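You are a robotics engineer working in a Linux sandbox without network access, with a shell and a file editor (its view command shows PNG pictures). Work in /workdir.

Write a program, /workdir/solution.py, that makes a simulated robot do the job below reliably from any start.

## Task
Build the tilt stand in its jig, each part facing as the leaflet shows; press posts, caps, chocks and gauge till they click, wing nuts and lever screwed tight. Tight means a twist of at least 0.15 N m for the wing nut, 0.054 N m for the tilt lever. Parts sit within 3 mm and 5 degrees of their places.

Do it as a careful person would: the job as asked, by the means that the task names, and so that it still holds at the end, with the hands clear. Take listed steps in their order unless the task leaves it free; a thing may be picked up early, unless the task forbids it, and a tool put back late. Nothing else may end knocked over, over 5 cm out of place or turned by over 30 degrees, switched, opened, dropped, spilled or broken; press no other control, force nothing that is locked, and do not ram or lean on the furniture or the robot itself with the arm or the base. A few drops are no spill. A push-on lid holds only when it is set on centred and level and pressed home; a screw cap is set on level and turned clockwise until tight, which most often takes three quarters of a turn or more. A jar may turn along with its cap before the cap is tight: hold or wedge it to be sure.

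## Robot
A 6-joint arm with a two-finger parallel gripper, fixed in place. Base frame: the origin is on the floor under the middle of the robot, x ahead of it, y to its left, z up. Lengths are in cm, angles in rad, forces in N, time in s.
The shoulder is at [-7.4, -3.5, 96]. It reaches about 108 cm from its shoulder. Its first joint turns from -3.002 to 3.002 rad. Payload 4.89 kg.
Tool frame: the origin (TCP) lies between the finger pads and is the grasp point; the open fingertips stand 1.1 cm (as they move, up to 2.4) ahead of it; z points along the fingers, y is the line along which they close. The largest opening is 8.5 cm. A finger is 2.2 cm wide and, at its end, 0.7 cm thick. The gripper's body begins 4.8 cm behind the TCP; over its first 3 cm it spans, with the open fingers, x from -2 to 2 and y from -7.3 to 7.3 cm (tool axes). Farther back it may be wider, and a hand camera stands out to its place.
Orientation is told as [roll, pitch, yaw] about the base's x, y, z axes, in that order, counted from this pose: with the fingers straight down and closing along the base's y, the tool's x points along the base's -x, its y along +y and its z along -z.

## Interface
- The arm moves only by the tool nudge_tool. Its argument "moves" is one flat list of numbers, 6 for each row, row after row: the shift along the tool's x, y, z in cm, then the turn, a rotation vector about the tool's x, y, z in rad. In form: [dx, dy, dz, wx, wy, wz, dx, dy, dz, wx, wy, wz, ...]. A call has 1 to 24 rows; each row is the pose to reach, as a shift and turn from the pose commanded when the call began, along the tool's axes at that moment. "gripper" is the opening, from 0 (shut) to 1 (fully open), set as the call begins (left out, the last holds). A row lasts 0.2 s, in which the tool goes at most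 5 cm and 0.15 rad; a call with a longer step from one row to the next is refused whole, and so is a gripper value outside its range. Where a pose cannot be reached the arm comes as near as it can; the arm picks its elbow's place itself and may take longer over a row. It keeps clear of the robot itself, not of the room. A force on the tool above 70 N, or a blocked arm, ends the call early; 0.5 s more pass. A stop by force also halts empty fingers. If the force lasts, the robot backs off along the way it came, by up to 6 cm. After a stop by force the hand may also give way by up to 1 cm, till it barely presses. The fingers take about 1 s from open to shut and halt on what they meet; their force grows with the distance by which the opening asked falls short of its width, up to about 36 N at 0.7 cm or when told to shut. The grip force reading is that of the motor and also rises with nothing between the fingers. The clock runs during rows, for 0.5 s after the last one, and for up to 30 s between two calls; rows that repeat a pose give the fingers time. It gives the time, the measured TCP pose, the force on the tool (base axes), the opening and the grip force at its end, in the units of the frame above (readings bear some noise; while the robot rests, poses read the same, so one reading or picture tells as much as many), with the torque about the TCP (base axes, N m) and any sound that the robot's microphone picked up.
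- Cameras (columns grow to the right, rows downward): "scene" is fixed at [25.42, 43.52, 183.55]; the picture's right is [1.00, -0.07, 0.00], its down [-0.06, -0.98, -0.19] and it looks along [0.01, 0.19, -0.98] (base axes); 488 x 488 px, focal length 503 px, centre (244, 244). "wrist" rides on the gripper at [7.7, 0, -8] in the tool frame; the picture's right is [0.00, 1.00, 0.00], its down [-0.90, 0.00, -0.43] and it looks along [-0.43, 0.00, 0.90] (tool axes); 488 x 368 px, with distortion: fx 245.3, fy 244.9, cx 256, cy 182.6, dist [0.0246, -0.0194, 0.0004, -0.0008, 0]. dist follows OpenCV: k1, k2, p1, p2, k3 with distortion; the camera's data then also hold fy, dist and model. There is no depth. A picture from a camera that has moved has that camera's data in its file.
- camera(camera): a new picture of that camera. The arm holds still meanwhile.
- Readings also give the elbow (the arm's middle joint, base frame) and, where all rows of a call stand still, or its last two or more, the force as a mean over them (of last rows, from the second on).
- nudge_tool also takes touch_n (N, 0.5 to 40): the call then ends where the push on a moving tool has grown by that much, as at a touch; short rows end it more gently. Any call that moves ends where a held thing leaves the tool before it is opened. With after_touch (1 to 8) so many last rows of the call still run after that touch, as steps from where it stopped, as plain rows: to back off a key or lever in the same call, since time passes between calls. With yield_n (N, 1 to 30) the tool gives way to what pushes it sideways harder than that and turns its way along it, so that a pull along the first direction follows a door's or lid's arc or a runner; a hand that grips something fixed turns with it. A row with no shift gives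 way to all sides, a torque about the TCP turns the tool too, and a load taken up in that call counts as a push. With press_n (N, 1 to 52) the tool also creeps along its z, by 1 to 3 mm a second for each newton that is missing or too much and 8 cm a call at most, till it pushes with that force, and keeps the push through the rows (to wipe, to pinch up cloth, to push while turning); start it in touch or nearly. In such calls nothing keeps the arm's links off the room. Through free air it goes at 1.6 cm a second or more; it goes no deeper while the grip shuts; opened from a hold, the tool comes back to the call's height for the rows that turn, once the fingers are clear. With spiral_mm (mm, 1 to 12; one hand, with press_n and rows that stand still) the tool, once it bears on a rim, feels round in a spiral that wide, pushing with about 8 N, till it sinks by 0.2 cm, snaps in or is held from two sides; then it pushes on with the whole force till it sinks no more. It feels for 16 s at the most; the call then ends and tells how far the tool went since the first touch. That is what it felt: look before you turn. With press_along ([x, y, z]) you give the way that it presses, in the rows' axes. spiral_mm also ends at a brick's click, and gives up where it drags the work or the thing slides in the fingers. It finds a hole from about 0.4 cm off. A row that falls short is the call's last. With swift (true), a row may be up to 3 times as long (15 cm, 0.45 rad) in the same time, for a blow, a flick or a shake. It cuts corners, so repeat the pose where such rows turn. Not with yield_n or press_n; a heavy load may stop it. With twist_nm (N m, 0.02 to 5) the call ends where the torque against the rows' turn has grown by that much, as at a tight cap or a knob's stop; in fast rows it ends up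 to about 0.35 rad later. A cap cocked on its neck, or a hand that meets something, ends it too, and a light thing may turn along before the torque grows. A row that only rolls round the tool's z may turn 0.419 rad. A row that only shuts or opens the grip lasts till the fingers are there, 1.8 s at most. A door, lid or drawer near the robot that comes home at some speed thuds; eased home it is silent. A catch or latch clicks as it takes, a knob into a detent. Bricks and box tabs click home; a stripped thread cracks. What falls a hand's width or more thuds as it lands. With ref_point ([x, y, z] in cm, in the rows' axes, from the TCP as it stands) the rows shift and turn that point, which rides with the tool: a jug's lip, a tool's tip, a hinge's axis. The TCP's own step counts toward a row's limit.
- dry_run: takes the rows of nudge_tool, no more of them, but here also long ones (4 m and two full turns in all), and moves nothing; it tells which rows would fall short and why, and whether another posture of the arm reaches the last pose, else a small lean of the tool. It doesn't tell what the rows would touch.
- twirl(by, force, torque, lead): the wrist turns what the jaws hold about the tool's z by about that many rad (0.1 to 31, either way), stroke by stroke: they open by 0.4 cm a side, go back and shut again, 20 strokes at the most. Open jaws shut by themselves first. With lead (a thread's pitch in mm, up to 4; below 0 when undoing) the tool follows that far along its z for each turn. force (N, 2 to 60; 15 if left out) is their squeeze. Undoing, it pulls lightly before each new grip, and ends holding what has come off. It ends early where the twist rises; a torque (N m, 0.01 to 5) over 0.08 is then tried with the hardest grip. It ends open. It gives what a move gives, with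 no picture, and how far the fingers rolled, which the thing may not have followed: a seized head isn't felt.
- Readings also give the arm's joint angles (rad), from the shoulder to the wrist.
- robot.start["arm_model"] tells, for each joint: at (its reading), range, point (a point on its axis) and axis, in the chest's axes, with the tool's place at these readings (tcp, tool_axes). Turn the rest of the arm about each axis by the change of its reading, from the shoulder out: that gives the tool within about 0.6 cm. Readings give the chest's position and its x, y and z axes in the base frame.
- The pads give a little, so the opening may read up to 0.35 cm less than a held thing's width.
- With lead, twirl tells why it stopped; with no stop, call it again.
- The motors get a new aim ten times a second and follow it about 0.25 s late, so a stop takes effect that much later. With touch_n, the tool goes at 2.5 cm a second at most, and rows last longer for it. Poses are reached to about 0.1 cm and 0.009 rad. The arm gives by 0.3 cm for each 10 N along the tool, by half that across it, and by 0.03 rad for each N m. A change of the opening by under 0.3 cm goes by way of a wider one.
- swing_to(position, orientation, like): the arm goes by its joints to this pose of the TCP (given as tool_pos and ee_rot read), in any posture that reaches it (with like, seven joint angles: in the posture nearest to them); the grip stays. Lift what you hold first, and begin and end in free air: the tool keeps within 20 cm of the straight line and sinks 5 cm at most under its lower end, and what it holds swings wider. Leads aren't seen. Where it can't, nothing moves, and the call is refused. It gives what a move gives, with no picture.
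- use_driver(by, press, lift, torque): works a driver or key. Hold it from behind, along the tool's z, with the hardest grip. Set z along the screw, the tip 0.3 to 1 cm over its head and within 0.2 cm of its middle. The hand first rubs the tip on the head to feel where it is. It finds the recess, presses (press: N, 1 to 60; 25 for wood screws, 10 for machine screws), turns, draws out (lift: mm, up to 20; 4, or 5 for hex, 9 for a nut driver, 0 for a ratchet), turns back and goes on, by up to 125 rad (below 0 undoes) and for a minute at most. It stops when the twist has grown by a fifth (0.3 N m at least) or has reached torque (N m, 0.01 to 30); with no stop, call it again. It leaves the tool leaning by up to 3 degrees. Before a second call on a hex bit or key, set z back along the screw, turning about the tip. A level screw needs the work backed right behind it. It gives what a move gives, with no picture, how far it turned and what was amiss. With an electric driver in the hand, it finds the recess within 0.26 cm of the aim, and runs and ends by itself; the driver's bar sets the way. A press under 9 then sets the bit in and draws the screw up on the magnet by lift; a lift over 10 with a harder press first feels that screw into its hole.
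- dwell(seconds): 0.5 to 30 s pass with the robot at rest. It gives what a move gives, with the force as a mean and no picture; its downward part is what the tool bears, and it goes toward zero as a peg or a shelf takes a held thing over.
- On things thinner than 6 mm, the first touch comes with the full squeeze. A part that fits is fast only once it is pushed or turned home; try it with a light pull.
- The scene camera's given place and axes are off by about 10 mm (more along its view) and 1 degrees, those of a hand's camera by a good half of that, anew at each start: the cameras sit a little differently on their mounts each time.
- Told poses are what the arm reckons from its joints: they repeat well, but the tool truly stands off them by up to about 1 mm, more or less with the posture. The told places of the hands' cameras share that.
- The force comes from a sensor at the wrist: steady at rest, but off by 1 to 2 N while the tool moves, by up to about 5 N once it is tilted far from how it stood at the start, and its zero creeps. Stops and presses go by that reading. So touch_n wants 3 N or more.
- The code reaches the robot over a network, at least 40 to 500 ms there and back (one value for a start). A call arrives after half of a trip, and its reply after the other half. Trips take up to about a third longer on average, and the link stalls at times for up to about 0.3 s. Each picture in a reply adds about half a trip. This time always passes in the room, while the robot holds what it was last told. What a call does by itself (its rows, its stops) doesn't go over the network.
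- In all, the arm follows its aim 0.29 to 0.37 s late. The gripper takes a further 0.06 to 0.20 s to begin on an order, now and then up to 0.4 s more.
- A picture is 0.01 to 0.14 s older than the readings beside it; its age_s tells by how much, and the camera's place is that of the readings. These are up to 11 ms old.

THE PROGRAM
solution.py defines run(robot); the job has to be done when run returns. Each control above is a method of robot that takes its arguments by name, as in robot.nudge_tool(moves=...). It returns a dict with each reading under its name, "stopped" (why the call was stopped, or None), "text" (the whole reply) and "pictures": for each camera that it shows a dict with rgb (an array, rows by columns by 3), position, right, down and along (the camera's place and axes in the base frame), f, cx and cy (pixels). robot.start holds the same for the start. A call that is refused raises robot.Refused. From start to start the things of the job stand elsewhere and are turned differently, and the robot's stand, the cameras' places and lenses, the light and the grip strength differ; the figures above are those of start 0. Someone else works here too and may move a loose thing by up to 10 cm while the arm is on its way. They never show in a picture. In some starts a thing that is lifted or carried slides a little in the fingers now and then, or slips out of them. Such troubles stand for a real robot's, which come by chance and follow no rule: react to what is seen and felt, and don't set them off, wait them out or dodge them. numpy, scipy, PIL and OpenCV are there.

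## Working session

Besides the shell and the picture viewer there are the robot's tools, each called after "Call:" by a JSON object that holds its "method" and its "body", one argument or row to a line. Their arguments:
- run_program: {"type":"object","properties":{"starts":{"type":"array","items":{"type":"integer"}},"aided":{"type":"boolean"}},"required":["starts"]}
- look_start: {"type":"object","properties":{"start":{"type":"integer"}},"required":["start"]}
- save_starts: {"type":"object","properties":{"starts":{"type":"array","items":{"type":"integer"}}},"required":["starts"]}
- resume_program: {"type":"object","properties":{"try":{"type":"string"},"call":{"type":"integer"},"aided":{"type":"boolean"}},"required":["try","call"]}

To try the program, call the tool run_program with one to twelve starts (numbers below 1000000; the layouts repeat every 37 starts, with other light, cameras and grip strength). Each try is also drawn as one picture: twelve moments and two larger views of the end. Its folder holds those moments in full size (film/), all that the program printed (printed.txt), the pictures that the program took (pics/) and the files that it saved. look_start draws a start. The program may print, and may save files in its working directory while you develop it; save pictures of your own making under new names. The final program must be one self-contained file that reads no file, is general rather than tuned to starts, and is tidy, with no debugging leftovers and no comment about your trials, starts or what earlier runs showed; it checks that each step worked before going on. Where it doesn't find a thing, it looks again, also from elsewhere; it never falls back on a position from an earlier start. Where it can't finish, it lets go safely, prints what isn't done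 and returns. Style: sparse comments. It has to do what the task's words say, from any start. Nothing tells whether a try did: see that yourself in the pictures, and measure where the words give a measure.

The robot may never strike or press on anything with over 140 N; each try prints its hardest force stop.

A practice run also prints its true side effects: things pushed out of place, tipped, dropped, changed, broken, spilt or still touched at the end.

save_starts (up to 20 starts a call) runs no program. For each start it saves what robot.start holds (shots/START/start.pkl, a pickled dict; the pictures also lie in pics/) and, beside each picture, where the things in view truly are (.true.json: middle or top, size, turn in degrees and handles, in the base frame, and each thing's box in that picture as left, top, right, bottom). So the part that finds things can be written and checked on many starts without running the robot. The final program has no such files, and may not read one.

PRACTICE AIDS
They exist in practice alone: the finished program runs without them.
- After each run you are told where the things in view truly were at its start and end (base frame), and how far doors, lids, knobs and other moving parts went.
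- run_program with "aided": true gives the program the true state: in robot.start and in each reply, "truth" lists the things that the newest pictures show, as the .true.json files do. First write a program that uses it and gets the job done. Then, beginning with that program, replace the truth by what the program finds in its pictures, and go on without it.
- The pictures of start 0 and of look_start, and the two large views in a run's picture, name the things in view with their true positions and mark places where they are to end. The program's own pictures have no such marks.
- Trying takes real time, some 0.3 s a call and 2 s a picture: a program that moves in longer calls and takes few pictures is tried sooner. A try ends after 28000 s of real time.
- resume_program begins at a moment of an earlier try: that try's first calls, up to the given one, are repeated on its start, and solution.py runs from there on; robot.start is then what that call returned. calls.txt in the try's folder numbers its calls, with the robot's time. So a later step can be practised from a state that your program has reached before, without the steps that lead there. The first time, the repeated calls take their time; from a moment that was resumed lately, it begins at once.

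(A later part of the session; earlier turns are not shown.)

```bash
cd /workdir && cat src/h_plan.py src/b_parts.py
```

```text
# ---------------------------------------------------------------- planning

ALONG_X, ALONG_Y, ANY_WAY = [0], [PI / 2], np.arange(6) * PI / 6
# closing directions, middle, width, half length and heights of the faces, and how good a hold they give
GRIPS = {
    'upright': [(ALONG_X, (0, 0), 1.4, 1.4, (1.0, FORK), 0.2), (ALONG_Y, (0, 0), 2.8, 0.7, (1.0, FORK), 0)],
    'washer': [(ANY_WAY, (0, 0), 1.8, 0, (0, 0.3), 0)],
    'nut': [(ALONG_Y, (0, 0), 0.4, 1.2, (1.15, 1.9), 0.5), (ALONG_Y, (0, 0), 1.4, 0, (0, 1.0), 0),
            (ALONG_X, (0, 0), 3.2, 0.2, (1.1, 1.57), 0)] + [(ALONG_Y, (s * 1.2, 0), 0.4, 0.35, (0.9, 1.8), -0.3) for s in SIDES],
    'post': [(ANY_WAY, (0, 0), 1.29, 0, (0, 5.38), 0)],
    'platform': [(ALONG_Y, (0, 4.905), 0.57, 2.2, (DECK, 2.25), 0.5), (ALONG_Y, (0, -7.2), 0.8, 1.3, (DECK, 1.48), 0.3)],
    'cap': [(ALONG_X, (0, 0), 1.38, 1.7, (0, 1.3), 0), (ALONG_Y, (0, 0), 3.58, 0.65, (0, 1.3), 0)],
    'chock': [(ALONG_X, (0, 0), 1.6, 1.7, (0, 1.2), 0), (ALONG_Y, (0, 0), 3.5, 0.8, (0, 1.7), 0)],
    'gauge': [(ALONG_Y, (0, 0), 1.98, 1.8, (0, 2.9), 0), (ALONG_X, (0, 0), 3.78, 0.95, (0, 2.9), 0)],
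    'lever': [(ANY_WAY, (0, 0), 2.22, 0, (4.9, 6.3), 0.3), (ANY_WAY, (0, 0), 0.78, 0, (1.3, 4.4), 0)],
}
RIM = Shape([box(11.6, 8.4, (0, BASE_TOP))], step=1.0)
LINK_RADIUS = 6.0


Grips = collections.namedtuple('Grips', 'pose width lean offset value shallow main')


def grip_value(spread, bite, offset):
    return np.log(spread + 0.05) + 0.5 * min(bite, 0.8) - 2 * max(0, 0.7 - bite) - 0.3 * abs(offset)


@functools.lru_cache(None)
def grips(kind):
    """The ways to hold a part by its faces: tool poses in its frame and the facts about each."""
    poses, facts = [], []
    for row, (ways, middle, width, half, heights, worth) in enumerate(GRIPS[kind]):
        u, h = (a.ravel() for a in np.meshgrid(np.linspace(-half, half, 15), np.linspace(*heights, 25)))
        low = kind in ('washer', 'platform') and np.ptp(heights) < 0.7
        for lean in np.arange(-23, 25) * PI / 24:
            z, x = np.array([0, -np.sin(lean), -np.cos(lean)]), np.array([0, -np.cos(lean), np.sin(lean)])
            along, across = u * z[1] + h * z[2], u * x[1] + h * x[2]
            centre = across.mean()
            for offset in (0, -0.4, 0.4, -0.8, 0.8, -1.3, 1.3):
                beside = abs(across - centre - offset) < 1.0
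                if not beside.any():
                    continue
                first = along[beside].min()
                for bite in np.r_[0.24:1.3:0.13, 1.5:3.0:0.35]:
                    held = beside & (along < first + bite - 0.08)
                    if bite > np.ptp(along) + 0.6:
                        break
                    spread = np.sqrt(min(along[held].var(), 0.3) + 0.5 * across[held].var())
                    value = worth + grip_value(spread, bite, offset) - 1.5 * max(0, abs(across[held].mean() - centre - offset) - 0.4)
                    G = pose(x * (centre + offset) + z * (first + bite - reach_of_tips(width)), np.array([x, cross(z, x), z]).T)
                    for way, flip in itertools.product(ways, HALF_TURNS[:2]):
                        poses.append(pose((*middle, 0), rz(way)) @ G @ pose(R=flip))
                        facts.append((width, abs(lean), abs(offset) + abs(middle[0]), value, low or bite < 0.7, row == 0))
    return Grips(np.array(poses), *np.array(facts).T)


def pinches(part):
    """More ways to hold a part, worked out from how it lies: across its whole width, along any level line."""
    points, poses, facts = apply(part.T, part.shape.hull) - part.centre, [], []
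    x, y, _ = part.T[:3, abs(part.T[2, :3]).argmin()]
    for k, lean in itertools.product(range(20), np.arange(-6, 7) * 0.13):
        R = rz(np.arctan2(y, x) + k * PI / 20) @ rot(EY * lean) @ DOWN
        p = points @ R
        lo, hi = p[:, 1].min(), p[:, 1].max()
        faces = p[p[:, 1] < lo + 0.04, ::2], p[p[:, 1] > hi - 0.04, ::2]
        first, middle = max(face[:, 1].min() for face in faces), np.mean([face[:, 0].mean() for face in faces])
        for offset, bite in itertools.product(np.arange(-4, 5) * 0.3, np.r_[0.17:0.9:0.1, 1.1, 1.4]):
            a, b = (face[(abs(face[:, 0] - middle - offset) < 0.95) & (face[:, 1] < first + bite)] for face in faces)
            if len(a) and len(b):
                skew = norm(np.max([a.min(0) - b.max(0), b.min(0) - a.max(0), (0, 0)], 0)) / (hi - lo)
                spread = min(0.4, np.sqrt(0.25 * (a.var(0) + b.var(0)).sum()))
                edge = max(0.4, *(abs(face[:, 0].mean() - middle - offset) for face in (a, b))) - 0.4
                value = grip_value(spread, bite, offset) - 1.5 * edge - 3 * skew - 12 * abs(lean) * max(0, 0.7 - bite) - (0.5 if k % 10 else 0.2)
                tool = pose(part.centre + R @ (middle + offset, (lo + hi) / 2, first + bite - reach_of_tips(hi - lo)), R)
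                for flip in HALF_TURNS[:2]:
                    poses.append(inv(part.T) @ tool @ pose(R=flip))
                    facts.append((round(hi - lo, 1), PI, abs(offset), value, bite < 0.7, False))
    return Grips(np.array(poses), *np.array(facts).T)


def resemble(tools, T):
    return ((np.linalg.norm(tools[:, :3, 3] - T[:3, 3], axis=1) < 0.6) & (abs(tools[:, :3, 1] @ T[:3, 1]) > 0.97)
            & (tools[:, :3, 2] @ T[:3, 2] > 0.97))


def headroom(tools, widths, floor):
    """For many tool poses at once, how far the corners of the hand stay above the floor."""
    least = np.full(len(tools), -1.0)
    for width in np.unique(widths):
        pick = (widths == width) & (tools[:, 2, 2] < -0.35)
        p = tools[pick, :3, :3] @ hand(width + 0.7).corners.T + tools[pick, :3, 3:]
        least[pick] = (p[:, 2] - floor(p[:, 0], p[:, 1])).min(1)
    return least


def slant(tools):
    return np.arccos(np.clip(-tools[..., 2, 2], -1, 1))


def awkward(tools):
    return 0.4 * slant(tools) ** 2 + 1.5 * np.maximum(0, slant(tools) - 0.95)


def cramped(clearance):
    return np.where(clearance < 0.04, np.inf, 2.0 * np.maximum(0, 0.3 - clearance))


def way_out(tool):
    """The direction nearest to straight up in which open fingers slide off what they held."""
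    return unit(EZ - tool[2, 1] * tool[:3, 1])


def openings_round(shape, G, width):
    """The openings, each with its cost, at which the fingers clear the part that they are to grip."""
    if gap(hand(width + 0.3), G, [(shape, HERE)], 0.1) >= 0:
        for extra, cost in ((1.2, 0), (0.7, 0.35), (2.2, 0.05)):
            if gap(hand(width + extra), G, [(shape, HERE)], 0.3) > 0.2:
                yield width + extra, cost


class Hold:
    """A way to hold a part, and the pose that it is to be brought to."""

    def __init__(self, part, G, width, opening, shallow=False):
        self.part, self.G, self.width, self.opening, self.shallow = part, G, width, opening, shallow
        self.goal, self.release, self.value = None, opening, 0.0


class Planner:
    def __init__(self, kin, bench):
        self.kin, self.bench = kin, bench

    def room(self, tool, opening, others, least=3.0):
        """How far hand and arm stay from the others at that pose; negative if the arm cannot get there."""
        if not self.kin.reaches(tool, 0.7):
            return -1.0
        links = self.kin.links(tool)
        least = min([least] + [shape.depth(apply(inv(T), links)).min() - LINK_RADIUS for shape, T in others if shape.radius > 9])
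        return gap(hand(opening), tool, others, least) if least > 0 else least

    def jaw_room(self, shape, T, G, width, others):
        """The cost of having the fingers round a part at pose T, and the opening with which they pass it."""
        tool = T @ G
        best = (np.inf, None)
        shut = self.room(tool, width, others, 0.3)
        steps = [shifted(tool, way_out(tool) * d) for d in (0, 1, 2, 3.5)]
        if shut < 0.04 or not self.kin.reaches(steps[-1], 0.3):
            return best
        for opening, cost in openings_round(shape, G, width):
            if cost + cramped(shut) < best[0] and all(gap(hand(opening), U, [(shape, T)], 0.3) > 0.2 for U in steps[1:]):
                cost += cramped(min([shut] + [gap(hand(opening), U, others, 0.3) for U in steps[::2]]))
                if cost < best[0]:
                    best = (cost, opening)
        return best

    def best_hold(self, part, g, hopes, finish, tries=250):
        """Goes through the grips in the order of their promise; finish gives the cost and goal for setting down."""
        tools, others = part.T @ g.pose, self.bench.things(part)
        best, top, queue = None, -np.inf, hopes.copy()
        while tries and queue.max() > top + 0.05:
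            i = queue.argmax()
            queue[i] = -np.inf
            if not self.kin.reaches(tools[i], 0.7) or not any(openings_round(part.shape, g.pose[i], g.width[i])):
                continue
            tries -= 1
            cost, opening = self.jaw_room(part.shape, part.T, g.pose[i], g.width[i], others)
            if hopes[i] - cost > top:
                hold = Hold(part, g.pose[i], g.width[i], opening, g.shallow[i])
                cost += finish(hold)
                if hopes[i] - cost > top:
                    best, top = hold, hopes[i] - cost
                    hold.value = top
            if cost == np.inf:
                queue -= 0.15 * resemble(tools, tools[i])
        return best

    def promise(self, part, g):
        tools = part.T @ g.pose
        failed = sum(resemble(tools, T) for T in part.failed_grips)
        return np.where(headroom(tools, g.width, ground) > 0, g.value - awkward(tools) - 0.7 * failed, -np.inf)

    def seat_cost(self, hold, goals):
        """Picks the goal, among those that look alike, at which the hand has most room."""
        others, best = self.bench.things(hold.part), np.inf
        for goal in sorted(goals, key=lambda T: abs(self.kin.roll(T @ hold.G))):
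            cost, opening = self.jaw_room(hold.part.shape, goal, hold.G, hold.width, others)
            if cost < best:
                best, hold.goal, hold.release = cost, goal, opening
            if best < 0.1:
                break
        return best

    def for_fitting(self, part, goals, most_lean):
        """A hold with which the part can go straight to one of the goals; with no lean, one that can screw it on."""
        g = grips(part.kind)
        allowed = (g.lean <= most_lean + 0.01) & ((g.offset == 0) & (g.main > 0) | (most_lean > 0))
        hopes = np.where(allowed, self.promise(part, g) - (0.8 + 2 * g.shallow) * g.lean - 0.5 * g.offset, -np.inf)
        return self.best_hold(part, g, hopes, lambda hold: self.seat_cost(hold, goals))

    def free_spots(self, part, near):
        """Places on the board with room round them, the best first."""
        others = self.bench.things(part)[2:] + [(RIM, HERE)]
        spots = np.stack(np.meshgrid(np.arange(-30, 31, 2.0), np.arange(-10, 15.1, 2), [0.4]), -1).reshape(-1, 3)
        free = np.min([shape.depth(apply(inv(T), spots + EZ * z)) for shape, T in others for z in (0, 1.6)], 0)
        far = np.linalg.norm((spots - self.kin.origin)[:, :2], axis=1)
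        cost = 1.5 * np.maximum(0, 6 - free) + 0.02 * np.linalg.norm(spots - near, axis=1) + 0.3 * np.maximum(0, far - 80)
        return spots[[i for i in np.argsort(cost) if free[i] > 2][:12]] * (1, 1, 0)

    def spot_cost(self, hold, stance, spots):
        """Picks where and how turned the part is set down in that stance."""
        shape = hold.part.shape
        others = self.bench.things(hold.part)[2:] + [(RIM, HERE)]
        flat = [(BOARD, HERE), (TABLE_TOP, HERE)]
        for spot in spots:
            goals = [pose(spot, rz(yaw)) @ stance for yaw in np.arange(16) * PI / 8]
            for goal in sorted(goals, key=lambda T: self.strain(T @ hold.G))[:8]:
                if gap(shape, goal, others) > 1.2 and self.room(goal @ hold.G, hold.width + 2, others) > 0.6:
                    cost, hold.release = self.jaw_room(shape, goal, hold.G, hold.width, flat)
                    hold.goal = goal
                    if self.room(goal @ hold.G, hold.width, flat, 0.1) > 0:
                        return cost
        return np.inf

    def strain(self, tool):
        """How awkward a pose is for the arm."""
        q, spare = self.kin.solve(tool)
        knuckle = self.kin.links(tool)[2, 2]
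        return 0.1 * abs(q[5]) + 0.5 * abs(q[4] - PI / 2) + 0.2 * max(0, 5 - spare) + 0.15 * max(0, 14 - knuckle)

    def for_setting_down(self, part, g, hopes, turn):
        """A hold with which the part can be set down on a free spot, turned about level axes as given."""
        stance = pose(-turn @ part.shape.centre * (1, 1, 0) - EZ * (part.shape.corners @ turn[2]).min(), turn)
        tools = stance @ g.pose
        clear = headroom(tools, g.width, lambda x, y: 0)
        hopes = np.where((clear > 0) & (abs(tools[:, 2, 1]) < 0.3), hopes - awkward(tools), -np.inf)
        spots = self.free_spots(part, part.centre)
        return self.best_hold(part, g, hopes, lambda hold: self.spot_cost(hold, stance, spots), 150)

    def for_righting(self, part):
        """A hold that brings the part to a free spot, nearer to upright if that can be done.

        A squat part may be let go aslant, and drops onto its foot.
        """
        tilt, squat = tilt_of(part.T), part.kind in ('nut', 'cap', 'chock')
        leans = [(0.22, 0.4), (0.42, 0.9), (0.56, 1.5)] * squat + [(PI / 2, 2)] * (tilt > 1.9)
        stances = [(np.eye(3), 0)] + [(rot(axis * lean), cost) for lean, cost in leans for axis in (EX, -EX, EY, -EY)]
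        if tilt > 0.2:
            stances.append((part.T[:3, :3], 2.5 + 2 * part.moves + 5 * self.at_ease(part)))
        g = grips(part.kind)
        if squat or part.kind == 'gauge':
            g = Grips(*map(np.concatenate, zip(g, pinches(part))))
        hopes = self.promise(part, g)
        g, hopes, best = Grips(*(a[hopes > -np.inf] for a in g)), hopes[hopes > -np.inf], None
        for turn, cost in stances:
            if len(hopes) and (best is None or hopes.max() - cost > best.value):
                hold = self.for_setting_down(part, g, hopes - cost, turn)
                if hold and (best is None or hold.value > best.value):
                    best = hold
        return best

    def at_ease(self, part):
        """Whether the part lies about as well as it would on a free spot."""
        return (norm((part.centre - self.kin.origin)[:2]) < 82 and ground(*part.centre[:2]) == 0
                and gap(part.shape, part.T, self.bench.things(part)[3:] + [(RIM, HERE)]) > 2)

    def viewpoint(self, target, distance, yaw, tilt, opening=8.5):
        """A free pose from which the wrist camera faces the target, looking towards yaw, as near as can be."""
        outward = cross(unit((target - self.kin.origin) * (1, 1, 0)), EZ)
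        options = itertools.product(np.arange(0, 0.9, 0.07), (0, -0.3, 0.3, -0.6, 0.6), (0, 3, 7))
        for lean, turn, back in sorted(options, key=lambda o: o[0] + 0.5 * abs(o[1]) + 0.05 * o[2]):
            R = rot(outward * lean) @ rz(yaw + turn) @ rot(EX * tilt) @ rz(PI / 2) @ DOWN
            tool = pose(target - R @ (CAMERA_AT + CAMERA_AXIS * (distance + back)), R)
            if self.kin.reaches(tool, 1.5, 0.15) and self.room(tool, opening, self.bench.things()) > 1.5:
                return tool
        return None

    def raised(self, tool, height):
        """The pose lifted to that height, and drawn in as far as the arm's reach demands."""
        tool = shifted(tool, EZ * max(0, height - tool[2, 3]))
        inward = unit((self.kin.origin - tool[:3, 3]) * (1, 1, 0))
        return shifted(tool, inward * 1.3 * max(0, 0.8 - self.kin.solve(tool)[1]))

    def clearance(self, tool, openings, hold=None):
        """How far the hand, at any of the openings, and its load stay from everything else."""
        others, least = self.bench.things(), 1.5
        for opening in openings:
            least = gap(hand(opening), tool, others, least)
        return gap(hold.part.shape, tool @ inv(hold.G), others, least) if hold else least

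    def route(self, start, goal, openings, hold=None):
        """Waypoints from start to goal that keep hand and load clear, as low as that allows."""
        need = np.clip(min(self.clearance(U, openings, hold) for U in (start, goal)) - 0.05, 0.6, 1.4)
        for height in [-np.inf] + list(min(start[2, 3], goal[2, 3]) + np.arange(2, 24, 2.5)):
            ends = self.raised(start, height), self.raised(goal, height)
            if all(self.clearance(U, openings, hold) >= (need if height < 0 else 1.4) for U in self.kin.path(*ends, 1.2, 0.15)):
                break
        return [U for U, end in zip(ends, (start, goal)) if norm((U - end)[:3, 3]) > 0.3] + [goal]


# ---------------------------------------------------------------- the kit

SIDES = (-1, 1)
HERE = np.eye(4)
TABLE, BASE_TOP, SOLE, FOOT, FORK, AXLE, DECK = -1.8, 0.8, 0.9, 0.77, 5.6, 5.96, 0.8
BEARING_X, STUD_Y, PIN_Y, POST_AT = 8.85, 5.2, -2.3, (4.53, -5.2)
BOARD_X, BOARD_Y = (-34, 34), (-13.5, 18.5)


def rectangle(x, y, z):
    return [(-x, -y, z), (x, -y, z), (x, y, z), (-x, y, z)]


def rounded(x, y, h, r):
    """A block with rounded top edges, as a block whose top is drawn in by as much."""
    return Solid(rectangle(x, y, 0) + rectangle(x, y, h - 3 * r) + rectangle(x - 0.3 * r, y - 0.3 * r, h - 0.2 * r))


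BOARD = Shape(
    [box(BOARD_X, BOARD_Y, (TABLE, 0), 'board')]
    + [box(11.6, (s * 7.6, s * 8.4), (0, 0.78), 'rim') for s in SIDES]
    + [box((s * 10.8, s * 11.6), 7.6, (0, 0.78), 'rim') for s in SIDES], step=0.4)

BASE = Shape(
    [box(10.7, 7.5, (0, BASE_TOP), 'base')]
    + [rod(0.29, (BASE_TOP, top), (s * x, y), tag='pin') for s in SIDES
       for x, y, top in ((BEARING_X, STUD_Y, 2.95), (BEARING_X, PIN_Y, 1.8), (*POST_AT, 1.77))], step=0.2)

SHAPES = {
    'upright': Shape(
        [box(0.9, (-3.2, 6.4), (0, FOOT), 'foot'), box(0.7, 1.4, (FOOT, 4.58))]
        + [box(0.7, (s * 0.44, s * 1.4), (4.58, FORK)) for s in SIDES]
        + [lathe([(0.23, FORK), (0.23, 6.0), (0.13, 6.2)], (0, s), sides=12, outline_only=True) for s in SIDES],
        [e for y in (PIN_Y, STUD_Y) for e in ring(0.33, (0, y), FOOT) + ring(0.33, (0, y), 0, -1)], 0.2),
    'washer': Shape([rod(0.9, (0, 0.3))], ring(0.32, (0, 0), 0.3) + ring(0.32, (0, 0), 0, -1), 0.15),
    'nut': Shape(
        [rod(0.7, (0, 1.0))]
        + [prism([(s * x, z) for x, z in ((0.6, 0.25), (1.3, 0.65), (1.6, 1.1), (1.6, 1.57), (1.3, 1.9), (0.9, 1.9), (0.55, 1))],
                 1, (-0.2, 0.2)) for s in SIDES],
        ring(0.32, (0, 0), 1.0) + ring(0.32, (0, 0), 0, -1), 0.15),
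    'post': Shape([rod(0.645, (0, 5.38))], step=0.15),
    'platform': Shape(
        [box(6.78, (-8.39, 5.19), (0.41, DECK), 'plate'), box(2.2, (4.62, 5.19), (DECK, 2.25), 'handle'),
         box(1.3, (-7.51, -6.89), (DECK, 1.48), 'rib'), rod(0.4, (-9.8, 10.0), axis=0, tag='steel'),
         box((10.0, 11.4), 0.7, (-0.7, 0.67), 'steel'), rod(0.26, (0.67, 1.73), (10.7, 0), tag='steel')]
        + [box((s * 4.99, s * 5.59), (-3.26, -0.74), (DECK, 1.45), 'rib') for s in SIDES]
        + [rod(0.68, (s * 7.44, s * 8.03), axis=0, tag='steel') for s in SIDES], step=0.3),
    'cap': Shape([rounded(0.69, 1.79, 1.38, 0.12)], step=0.15),
    'chock': Shape(
        [box(0.8, 0.3, (0, 0.9))]
        + [prism([(s * 1.75, 0), (s * 0.3, 0), (s * 0.3, 0.9), (s * 1.75, 1.75)], 0, (-0.8, 0.8)) for s in SIDES],
        loop(rectangle(0.41, 1.36, 0), -EZ), 0.15),
    'gauge': Shape([rounded(1.89, 0.99, 2.97, 0.15)], step=0.15),
    'lever': Shape(
        [rod(0.65, (0, 1.1)), rod(0.39, (1.1, 4.62)),
         lathe([(0.45, 4.62), (1.07, 4.91), (1.11, 5.7), (0.99, 6.52), (0.44, 6.78)], outline_only=True)], step=0.15),
}

TABLE_TOP = Shape([box(80, (-18.5, 60), (TABLE - 4, TABLE), 'table')], step=200)
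LEAFLET = Shape([box(21, (0, 30), (-0.5, 0), 'leaflet')], step=1.0)
LEAFLET_LEAN = 1.0
WALLS = Shape([box((59, 99), (-19, 60), (TABLE, 12)), box((-99, -62), (-19, 60), (TABLE, 60)), box(99, (44, 60), (TABLE, 60))], step=200)
# where the jig offers parts on pegs
HOMES = {'washer': [(-25.8, -10, 0.9), (-25.8, -3.8, 0.9)], 'post': [(16, -9, 0), (21, -9, 0)], 'lever': [(27, -9, 0)]}
HOLDERS = Shape(
    [box((x - 0.5, x + 0.5), (y - 1.35, y + 1.35), (0, 1.8)) for x in (17, 24) for y in (4.5, 13.7)]
    + [lathe([(0.62, 0), (0.62, z)], (x, y), sides=8, outline_only=True) for x, y, z in HOMES['washer']]
    + [lathe([(0.25, 0), (0.25, 1.2)], (x, y), sides=6, outline_only=True) for at in HOMES.values() for x, y, _ in at], step=0.4)
KIT = ['platform', 'upright', 'upright', 'gauge', 'chock', 'chock', 'washer', 'washer', 'post', 'post', 'lever', 'cap', 'cap', 'nut', 'nut']
ROUND = ('washer', 'post', 'lever')
HALF_TURNS = [np.diag(d).astype(float) for d in ((1, 1, 1), (-1, -1, 1), (1, -1, -1), (-1, 1, -1))]
# turns that leave a part's outline as it is
LOOKALIKE = {'upright': HALF_TURNS[:1], 'platform': HALF_TURNS[:1], 'nut': HALF_TURNS[:2], 'chock': HALF_TURNS[:2],
             'gauge': HALF_TURNS, 'cap': HALF_TURNS + [rot(EY * PI / 2) @ R for R in HALF_TURNS],
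             'washer': HALF_TURNS[::2], 'post': HALF_TURNS[::2], 'lever': HALF_TURNS[:1]}
CAMERA_AT, CAMERA_AXIS = np.array([7.7, 0, -8]), np.array([-0.431, 0, 0.902])


def reach_of_tips(opening):
    """How far the fingertips stand ahead of the TCP."""
    return np.sqrt(5.715 ** 2 - (opening / 2 - 0.55) ** 2) - 3.245


def hand(opening):
    return hand_shape(round(opening * 5) / 5, True)


def fingers(opening):
    return hand_shape(round(opening * 10) / 10, False)


@functools.lru_cache(None)
def hand_shape(opening, whole):
    h, t = opening / 2, reach_of_tips(opening)
    swing = np.arctan2(h - 0.55, t + 3.245) + 0.88

    def link(a, b):
        return [np.add(p, 0.6 * rz(u)[:2, 0]) for p in (a, b) for u in np.arange(4) * PI / 2]

    finger = [([(h, t), (h + 0.7, t), (h + 0.7, t - 3.75), (h, t - 3.75)], 1.1, 'pad'),
              ([(h + 0.7, t - 0.3), (h + 1.35, t - 1.6), (h + 3, t - 4.7), (h + 2.6, t - 5.7), (h + 0.2, t - 4.6)], 0.75, 'finger'),
              (link((1.27, -7.7), (h + 0.72, t - 4.45)), 1.95, 'finger'),
              (link((h + 2.6, t - 5.1), (3.06 + 3.15 * np.sin(swing), -8.35 + 3.15 * np.cos(swing))), 1.35, 'finger')]
    return Shape([prism(np.array(profile) * (s, 1), 0, (-width, width), tag) for s in SIDES for profile, width, tag in finger]
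                 + [box(1.95, 4, (-9, -6.4))] + [box(3.75, 4.2, (-9.5, -7.6)), box(4.8, 4.8, (-16, -9.5)), box((3.75, 10.6), 2.4, (-12, -7.3))] * whole, step=0.35)
```

```bash
cd /workdir && cat src/f_fit.py src/c_view.py
```

```text
# ---------------------------------------------------------------- poses from pictures

FREE = np.array([1, 1, 1, 0.5, 0.5, 0.5])
FLAT = np.array([1, 1, 0.003, 0.001, 0.001, 0.5])


def about(T, centre, x):
    """T moved by the twist x, given in the outer axes about the point centre of its own frame."""
    c = apply(T, centre)
    return pose(c + x[:3], rot(x[3:])) @ pose(-c) @ T


def in_reach(shape, T, others):
    c = apply(T, shape.centre)
    return [(s, To) for s, To in others if norm(apply(To, s.centre) - c) < s.radius + shape.radius + 12]


def refine(shape, T, views, others, sigma=FREE, reaches=(5, 4, 3, 2, 1.5, 1.5), axes=np.eye(3), colour=None, pivot=None):
    """Fits a pose to the edges in the views, or to the outline of a colour.

    sigma tells how far the pose may stray from T along the axes, and about them at the pivot.
    """
    x, pivot = np.zeros(6), shape.centre if pivot is None else pivot
    frame = np.kron(np.eye(2), axes)
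    prior = frame @ np.diag(np.asarray(sigma, float) ** -2) @ frame.T
    for reach in reaches:
        now = about(T, pivot, x)
        H, g = prior.copy(), -prior @ x
        for view in views:
            e = Edges(view, shape, now, reach, others, view.stencil(colour) if colour else None)
            A, w = e.by_object(pivot) @ np.kron(np.eye(2), now[:3, :3].T), 4 * e.pull(0.3 + reach / (1.5 if colour else 3))
            if colour:
                w *= e.outline & (shape.tags[e.idx] != 'steel')
            H += A.T @ (A * w[:, None])
            g += A.T @ (w * e.offset)
        x = x + np.linalg.solve(H, g)
    return about(T, pivot, x)


def evidence(shape, T, views, others):
    """The length of edge that the views confirm at that pose, and the length that they should show."""
    edges = [Edges(view, shape, T, 2.5, others) for view in views]
    return (sum((e.weight * e.strength * np.exp(-0.5 * (e.offset / 0.75) ** 2)).sum() for e in edges),
            sum(e.weight.sum() for e in edges) + 1e-6)


def gap(shape, T, others, least=3.0):
    """The least distance between a shape and the others, negative where they overlap."""
    c = apply(T, shape.centre)
    for other, To in others:
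        if norm(c - apply(To, other.centre)) < shape.radius + other.radius + least:
            between = inv(To) @ T
            for a, b, M in ((shape, other, between), (other, shape, inv(between))):
                points = apply(M, a.hull)
                points = points[(abs(points - b.centre) < b.hi - b.centre + max(least, 0)).all(1)]
                if len(points):
                    least = min(least, b.depth(points).min())
    return least


@functools.lru_cache(None)
def attitudes(kind):
    """Rotations that cover the ways a part can lie, each look once."""
    k = np.arange(130) + 0.5
    z = 1 - k / 65
    ups = np.vstack([EZ, EX, EY, -EZ, -EX, -EY, np.c_[np.cos(2.4 * k), np.sin(2.4 * k), 0 * k] * np.sqrt(1 - z * z)[:, None] + np.outer(z, EZ)])
    if kind in ROUND:
        ups = np.c_[np.hypot(ups[:, 0], ups[:, 1]), 0 * ups[:, 0], ups[:, 2]]
    kept = []
    for up in ups[ups[:, 2] > (0.7 if kind == 'platform' else -2)]:
        if all(up @ R @ other < 0.975 for other in kept for R in LOOKALIKE[kind]):
            kept.append(up)
    yaws = np.arange(0, 2 * PI, PI / (30 if kind == 'platform' else 15))
    return np.array([rz(yaw) @ (turn_to(up, EZ) if up[2] > -0.99 else HALF_TURNS[2]) for up in kept for yaw in yaws])


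def guesses(kind, centre, views, fixed, count, spread=5):
    """Rough poses around centre whose edges run along those of the pictures, the best first."""
    shape, turns = SHAPES[kind], attitudes(kind)
    size, bins = 12, 8
    cell = shape.radius / (size - 2)
    pick = np.linspace(0, len(shape.point) - 1, min(len(shape.point), 400)).astype(int)
    shifts = np.stack(np.meshgrid(*[np.arange(-spread, spread + 1.0)] * 3), -1).reshape(-1, 3)
    shifts = shifts[np.linalg.norm(shifts, axis=1) <= spread]
    total = np.zeros((len(turns), len(shifts)), np.float32)
    for view in views:
        distance = norm(centre - view.eye)
        R = turn_to(view.T[:3, 2], unit(centre - view.eye)) @ view.T[:3, :3]
        ticks = np.arange(-2 * (size + spread), 2 * (size + spread) + 1) * cell / 2
        uv = view.pixel(centre + np.stack(np.meshgrid(ticks, ticks), -1) @ R[:, :2].T)
        blur = max(0.5, 0.3 * cell * view.f[0] / distance)
        source = view.colour(kind)[..., None] * 0.7 if kind in HUES else view.tone * np.float32([1.5, 1.5, 1])
        patch = sample(cv2.GaussianBlur(source, (0, 0), blur), uv).reshape(len(ticks), len(ticks), -1)
        gy, gx = np.gradient(patch, axis=(0, 1))
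        xx, xy, yy = (gx * gx).sum(2), (gx * gy).sum(2), (gy * gy).sum(2)
        strong = (xx + yy) / (xx + yy + 0.035 ** 2)
        facing = np.arctan2(2 * xy, xx - yy) / 2
        usable = view.sees(uv)
        if kind not in HUES:
            usable &= sample(seams(view, fixed), uv) < 0.3
        answer = np.array([cv2.GaussianBlur((strong * np.cos(facing - b * PI / bins) ** 6 - 0.16) * usable, (0, 0), 0.9)[::2, ::2]
                           for b in range(bins)], np.float32)
        windows = np.lib.stride_tricks.sliding_window_view(answer, (2 * spread + 1,) * 2, (1, 2)).reshape(-1, (2 * spread + 1) ** 2)
        local = (R.T @ turns).astype(np.float32).transpose(0, 2, 1)
        p, t, n, m = (a[pick].astype(np.float32) @ local for a in (shape.point - shape.centre, shape.tangent, shape.n, shape.m))
        p[..., 2] += distance
        a, b = (p * n).sum(-1) < 0, (p * m).sum(-1) < 0
        o, i = np.nonzero(((a != b) | (a & ~shape.smooth[pick] & (kind not in HUES))) & (shape.tags[pick] != 'steel'))
        p, t = p[o, i], t[o, i]
        col, row = np.clip(np.round(p[:, :2] * distance / p[:, 2:] / cell).astype(int) + size, 0, 2 * size).T
        way = np.round(np.arctan2(t[:, 0], -t[:, 1]) * bins / PI).astype(int) % bins
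        weight = shape.length[pick][i] * np.hypot(t[:, 0], t[:, 1])
        templates = sparse.csr_matrix((weight.astype(np.float32), (o, (way * (2 * size + 1) + row) * (2 * size + 1) + col)), (len(turns), len(windows)))
        col, row = np.round(shifts @ R[:, :2]).astype(int).T + spread
        total += (templates @ windows)[:, row * (2 * spread + 1) + col]
    found = []
    best = total.argmax(1)
    square = abs(turns[:, 2]).max(1) > 0.999
    order = np.argsort(-total.max(1))
    for o in np.r_[order[square[order]][:count // 2], order[:40 * count]]:
        T = pose(centre + shifts[best[o]] * cell - turns[o] @ shape.centre, turns[o])
        if all(not alike(kind, T, other, 2.5 * cell, 0.4) for other in found):
            found.append(T)
            if len(found) == count:
                break
    return found


def seams(view, fixed):
    """A picture of the edges of things that are known already."""
    mask = np.zeros((view.h, view.w), np.float32)
    for shape, T in fixed:
        e = Edges(view, shape, T, 0)
        for uv, along in zip(e.uv, e.normal[:, ::-1] * (-2.5, 2.5)):
            cv2.line(mask, np.round(uv - along).astype(int), np.round(uv + along).astype(int), 1, 2)
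    return mask


def alike(kind, A, B, shift, turn):
    centre = SHAPES[kind].centre
    if norm(apply(A, centre) - apply(B, centre)) > shift:
        return False
    if kind in ROUND:
        return max(A[:3, 2] @ B[:3, :3] @ R[:, 2] for R in LOOKALIKE[kind]) > np.cos(turn)
    return max(np.trace(A[:3, :3].T @ B[:3, :3] @ R) for R in LOOKALIKE[kind]) > 1 + 2 * np.cos(turn)


def outline_match(kind, T, views, others):
    """How well the part's outline at that pose covers the patch of its colour, between 0 and 1."""
    shape = SHAPES[kind]
    both = either = 1e-6
    for view in views:
        drawn = view.cover([([s for s in shape.solids if s.tag != 'steel'], T)])
        rows, cols = np.nonzero(cv2.dilate(drawn.astype(np.uint8), np.ones((13, 13), np.uint8)) & view.free)
        if len(rows):
            seen, drawn = view.colour(kind)[rows, cols], drawn[rows, cols]
            both += (seen * drawn).sum()
            either += np.maximum(seen, drawn).sum()
    return both / either


def rested(kind, T, others):
    """The pose turned flat onto the nearest face and lowered onto what is below; None if it lies askew."""
    shape = SHAPES[kind]
    axis = np.argmax(abs(T[2, :3]))
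    if abs(T[2, axis]) < np.cos(0.17) or (axis != 2 and kind in ROUND):
        return None
    T = about(T, shape.centre, np.r_[0, 0, 0, rotvec(turn_to(T[:3, axis] * np.sign(T[2, axis]), EZ))])
    low = apply(T, shape.corners)[:, 2].min()
    floor = min((TABLE, 0, BASE_TOP, AXLE + DECK), key=lambda z: abs(z - low))
    return shifted(T, EZ * (floor - low)) if abs(floor - low) < 0.35 else None


def merit(kind, T, views, others):
    """How well a pose explains the views and obeys gravity; also the share of its edges that is seen."""
    shape = SHAPES[kind]
    found, due = evidence(shape, T, views, others)
    value = found - 0.3 * due
    if kind in HUES:
        value += due * (outline_match(kind, T, views, others) - 0.8)
    clear = gap(shape, T, others)
    astray = max(0, clear - 0.12, -clear - (0.6 if kind in ROUND else 0.12))
    return value - abs(value) * min(astray, 0.8), found / due


def locate(kind, centre, views, others, count=10, spread=5):
    """The best pose of a part near centre: (merit, share of edges seen, pose)."""
    shape = SHAPES[kind]
    others = in_reach(shape, pose(centre), others)
    results, tried = [], []
    for T in guesses(kind, centre, views, others, count, spread):
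        if kind in HUES:
            T = refine(shape, T, views, (), reaches=(14, 10, 7, 5, 3) if shape.radius > 3 else (5, 3), colour=kind)
        else:
            T = refine(shape, T, views, (), reaches=(6, 4, 3) if shape.radius > 2.5 else (3,))
        if any(alike(kind, T, other, 0.1, 0.04) for other in tried):
            continue
        tried.append(T)
        T = refine(shape, T, views, others, reaches=(3, 2, 2))
        results.append((*merit(kind, T, views, others), T))
    results.sort(key=lambda r: -r[0])
    best = max((polish(kind, T, views, others) for _, _, T in results[:3]), key=lambda r: r[0])
    if 0.4 < best[1] < 0.7 and kind in ('lever', 'post'):
        # a shiny stem shows false edges along its highlights
        for end, way in itertools.product((0.5, shape.hi[2] - 1), np.arange(8) * PI / 4):
            T = about(best[2], EZ * end, np.r_[0, 0, 0, best[2][:3, :3] @ rz(way) @ EX * 0.11])
            results.append(polish(kind, T, views, others))
    return max([best] + results[len(tried):], key=lambda r: r[0])


def polish(kind, T, views, others):
    shape = SHAPES[kind]
    T = refine(shape, T, views, others, reaches=(2, 2, 1.5, 1.5))
    best = (*merit(kind, T, views, others), T)
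    flat = rested(kind, T, others)
    if flat is not None:
        flat = refine(shape, flat, views, others, FLAT, (3, 2, 1.5, 1.5))
        value, share = merit(kind, flat, views, others)
        if value > best[0] - 0.1 * abs(best[0]):
            return max(value, best[0]), share, flat
    return best


def laid_true(kind, T):
    """The pose of a round part, spun so that its y axis is level; a washer's upper face counts as its top."""
    if kind == 'washer' and T[2, 2] < 0:
        T = T @ pose(2 * SHAPES[kind].centre, HALF_TURNS[2])
    return T @ pose(R=rz(np.arctan2(T[2, 1], T[2, 0]))) if tilt_of(T) > 0.02 else T


def spots(x, y, z):
    return np.array(list(itertools.product(*map(np.atleast_1d, (x, y, z)))), float)


def seam(x, y, z, normal):
    return 'seam', spots(x, y, z), (-0.22 * EZ, 0.22 * EZ), normal, 0.17


# what tells look-alike poses apart: points on a mark, steps to plain surface beside it, the face's normal
# and the contrast to expect
RUN, DOT = np.linspace(-1, 1, 15), np.array([-0.07, 0, 0.07])
MARKS = {
    'cap': [('hole', spots(DOT, np.r_[DOT - 1, DOT + 1], 0), (-0.48 * EY, 0.48 * EY), -EZ, 0.45)]
           + [seam(s * 0.69, 1.4 * RUN, 0.71, s * EX) for s in SIDES],
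    'gauge': [('display', spots(1.2 * RUN, -0.99, (2.0, 2.3)), (-1.45 * EZ,), -EY, 0.7),
              ('slot', spots(0.9 * RUN, DOT, 0), (-0.7 * EY, 0.7 * EY), -EZ, 0.35)]
             + [seam(1.5 * RUN, s * 0.99, 0.8, s * EY) for s in SIDES] + [seam(s * 1.89, 0.7 * RUN, 0.8, s * EX) for s in SIDES],
    'post': [('hole', spots(DOT, DOT, 0), (-0.47 * EX, 0.47 * EX), -EZ, 0.45)],
}
GAUGE_TONE = np.array([[1.3, 0, 0]])


def mark_odds(mark, T, view, others):
    """The log odds from one view that a mark is where the pose has it."""
    name, points, steps, normal, contrast = mark
    points, steps, normal = apply(T, points), np.array(steps) @ T[:3, :3].T, T[:3, :3] @ normal
    layer = 0 if name == 'display' else 2

    def read(p):
        shown = view.sees(view.pixel(p))
        for shape, To in others:
            shown &= shape.entry(apply(inv(To), view.eye), apply(inv(To), p + 0.15 * normal), -0.05) > 1
        return sample(view.tone, view.pixel(p))[shown] - view.tint if shown.mean() > 0.6 else None

    frontal = unit(view.eye - points.mean(0)) @ normal
    readings = []
    for shift in np.outer((-0.08, 0, 0.08), unit(steps[0])) if frontal > 0.2 else ():
        on, *beside = (read(points + shift + step) for step in [0, *steps])
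        beside = [GAUGE_TONE if b is None and name == 'display' else b for b in beside]
        if on is not None and all(b is not None for b in beside):
            lower = np.array([b.mean(0) - on.mean(0) for b in beside])
            readings.append((norm(lower.mean(0)) if name == 'slot' else lower[:, layer].min(), max(b[:, layer].std() for b in beside)))
    if not readings:
        return 0.0
    seen, grain = max(readings)
    odds = contrast * (seen - contrast / 2) / (0.2 * contrast + 0.6 * grain) ** 2
    # on an upright face a seam is lost among highlights
    trust = {'seam': max(normal[2], 0.1), 'slot': 0.5}.get(name, 1)
    return np.clip(odds, -3, 5) * trust * min(1, 3 * (frontal - 0.15))


def facing(kind, T, views, others):
    """The look-alike of a pose whose holes, seam and display are where the views show them, and its lead in log odds."""
    if kind not in MARKS:
        return T, np.inf
    centre, others = SHAPES[kind].centre, in_reach(SHAPES[kind], T, others)
    options = [T @ pose(centre - R @ centre, R) for R in LOOKALIKE[kind]]
    scores = [0.7 * U[2, 2] + sum(mark_odds(mark, U, view, others) for view in views for mark in MARKS[kind]) for U in options]
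    best = int(np.argmax(scores))
    rivals = [s for s, U in zip(scores, options) if (inv(U) @ options[best])[2, 2] < 0.9 or (kind == 'gauge' and U is not options[best])]
    return options[best], scores[best] - max(rivals)


# ---------------------------------------------------------------- pictures

# half-planes in log(red / green), log(green / blue), counted from the board's colour
HUES = {'platform': [(-1, 0, -0.45)], 'chock': [(-0.6, 0.5, -0.275), (-1, 0, 0.7), (1, 0, 0.1)],
        'upright': [(1, -0.08, -0.58), (-0.62, 1, 0)], 'gauge': [(1, 0, -0.8), (0.62, -1, 0)]}


class View:
    """One picture and the pose of its camera."""

    def __init__(self, pic, frame=HERE):
        self.img = np.ascontiguousarray(pic['rgb']).astype(np.float32)
        self.h, self.w = self.img.shape[:2]
        u, _, vt = np.linalg.svd(np.c_[pic['right'], pic['down'], pic['along']])
        self.T = self.told = inv(frame) @ pose(pic['position'], u @ vt)
        self.f = self.told_f = np.array([pic['f'], pic.get('fy', pic['f'])])
        self.c = np.array([pic['cx'], pic['cy']]) - 0.5
        self.dist = np.array(pic.get('dist', np.zeros(5)), float)
        self.free = np.ones((self.h, self.w), bool)
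        self.tool, self.opening, self.load = None, None, []
        self.colours = {}
        r, g, b = cv2.split(np.log(cv2.GaussianBlur(self.img, (0, 0), 0.5) + 3))
        self.tone, self.tint = cv2.merge([r - g, g - b, (r + g + b) / 3]), np.zeros(3, np.float32)

    @property
    def eye(self):
        return self.T[:3, 3]

    def project(self, points):
        """Pixels of points given in the camera's frame."""
        z = np.maximum(points[..., 2], 0.3)
        x, y = points[..., 0] / z, points[..., 1] / z
        k1, k2, p1, p2, k3 = self.dist
        r = np.minimum(x * x + y * y, 2.0)
        return np.stack([x * k + 2 * p1 * x * y + p2 * (r + 2 * x * x),
                         y * k + 2 * p2 * x * y + p1 * (r + 2 * y * y)], -1) * self.f + self.c

    def pixel(self, points):
        return self.project(apply(inv(self.T), points))

    def rays(self, uv):
        K = np.array([[self.f[0], 0, self.c[0]], [0, self.f[1], self.c[1]], [0, 0, 1]])
        xy = cv2.undistortPoints(np.asarray(uv, float).reshape(-1, 1, 2), K, self.dist).reshape(-1, 2)
        return unit(np.c_[xy, np.ones(len(xy))]) @ self.T[:3, :3].T

    def sees(self, uv, margin=3):
        u, v = np.round(uv[..., 0]).astype(int), np.round(uv[..., 1]).astype(int)
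        inside = (u >= margin) & (u < self.w - margin) & (v >= margin) & (v < self.h - margin)
        return inside & self.free[v.clip(0, self.h - 1), u.clip(0, self.w - 1)]

    def colour(self, kind):
        """Where the picture has the colour of that kind of part, between 0 and 1."""
        if kind not in self.colours:
            red, yellow, _ = cv2.split(self.tone - self.tint)
            margin = np.min([a * red + b * yellow + c for a, b, c in HUES[kind]], 0)
            self.colours[kind] = np.clip(0.5 + 4 * margin, 0, 1)
        return self.colours[kind]

    def stencil(self, kind):
        return cv2.merge([60 * self.colour(kind)] * 2)

    def cover(self, things, grow=0):
        """The pixels covered by (solids, pose) pairs."""
        mask = np.zeros((self.h, self.w), np.uint8)
        for solids, T in things:
            for solid in solids:
                p = apply(inv(self.T) @ T, solid.corners)
                ahead, behind = p[p[:, 2] > 1], p[p[:, 2] <= 1][:, None]
                if len(ahead):
                    p = np.vstack([ahead, *(ahead + (behind - ahead) * (1 - ahead[:, 2:]) / (behind - ahead)[..., 2:])])
                    uv = np.round(self.project(p) * 8).astype(np.int32)
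                    cv2.fillConvexPoly(mask, cv2.convexHull(uv), 1, shift=3)
        return cv2.dilate(mask, np.ones((2 * grow + 1,) * 2, np.uint8)) > 0

    def hide_hand(self, grow=3):
        self.free = ~self.cover([(fingers(self.opening).solids, self.tool)] + self.load, grow)


def sample(img, uv, border=cv2.BORDER_REPLICATE):
    uv = np.asarray(uv, np.float32)
    flat = uv.reshape(-1, 2)
    padded = np.resize(flat, (-(-len(flat) // 1024), 1024, 2)) if len(flat) > 1024 else flat[None]
    out = cv2.remap(img, padded, None, cv2.INTER_LINEAR, borderMode=border)
    return out.reshape((-1,) + img.shape[2:])[:len(flat)].reshape(uv.shape[:-1] + img.shape[2:])


class Edges:
    """The edges of a shape at pose T as one view should show them, and the picture's edges near them."""

    def __init__(self, view, shape, T, reach, others=(), img=None):
        C = inv(view.T) @ T
        idx, outline = shape.visible(inv(C)[:3, 3])
        p = apply(C, shape.point[idx])
        uv = view.project(p)
        along = view.project(p + 0.01 * shape.tangent[idx] @ C[:3, :3].T) - uv
        stretch = np.linalg.norm(along, axis=1) * p[:, 2] / (0.01 * view.f[0])
        ok = view.sees(uv) & (p[:, 2] > 2) & (stretch > 0.25)
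        for other, To in others:
            if ok.any():
                O = inv(To) @ view.T
                ok[ok] = other.entry(O[:3, 3], apply(O, p[ok]), 0.1) > 1
        self.idx, self.p, self.uv, self.outline, self.C = idx[ok], p[ok], uv[ok], outline[ok], C
        spacing = shape.length[self.idx] * stretch[ok] * view.f[0] / self.p[:, 2]
        self.weight = np.minimum(spacing / 3, 1)
        along = unit(along[ok])
        self.normal = np.c_[along[:, 1], -along[:, 0]]
        x, y, z = self.p.T
        a, b = (self.normal * view.f).T
        self.grad = np.c_[a / z, b / z, -(a * x + b * y) / z ** 2]
        self.offset = self.strength = np.zeros(0)
        if reach and len(self.idx):
            self.search(view.img if img is None else img, along, reach)

    def search(self, img, along, reach):
        s = np.arange(-reach - 1.5, reach + 1.6, 0.5)
        line = self.uv[:, None] + self.normal[:, None] * s[:, None]
        colour = sample(img, [line - along[:, None], line, line + along[:, None]]).mean(0)
        mean, change = colour.mean(1), colour[:, 3:] - colour[:, :-3]
        # a change of hue counts for more than one of brightness, which may be a shadow
        shade = np.einsum('nsc,nc->ns', change, unit(mean))
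        step = np.sqrt(np.maximum(4 * (change ** 2).sum(2) - 3 * shade ** 2, 0))
        mid = (s[3:] + s[:-3])[1:-1] / 2
        before, here, after = step[:, :-2], step[:, 1:-1], step[:, 2:]
        peak = (here >= before) & (here > after)
        best = np.argmax(peak * np.sqrt(here) * np.exp(-0.5 * (mid / (0.6 * reach)) ** 2), axis=1)
        row = np.arange(len(best))
        a, b, c = before[row, best], here[row, best], after[row, best]
        self.offset = mid[best] + np.clip(0.25 * (c - a) / np.maximum(2 * b - a - c, 1e-3), -0.25, 0.25)
        self.strength = peak[row, best] * b ** 3 / (b ** 3 + (5 + 0.04 * mean.mean(1)) ** 3)

    def pull(self, scale):
        return self.weight * self.strength / (1 + (self.offset / scale) ** 2) ** 2

    def by_object(self, centre):
        """How the edges move with a twist of the object about a point of its own frame."""
        g = self.grad @ self.C[:3, :3]
        return np.c_[g, np.cross(apply(inv(self.C), self.p) - centre, g)]

    def by_camera(self):
        return -np.c_[self.grad, np.cross(self.p, self.grad)]
```

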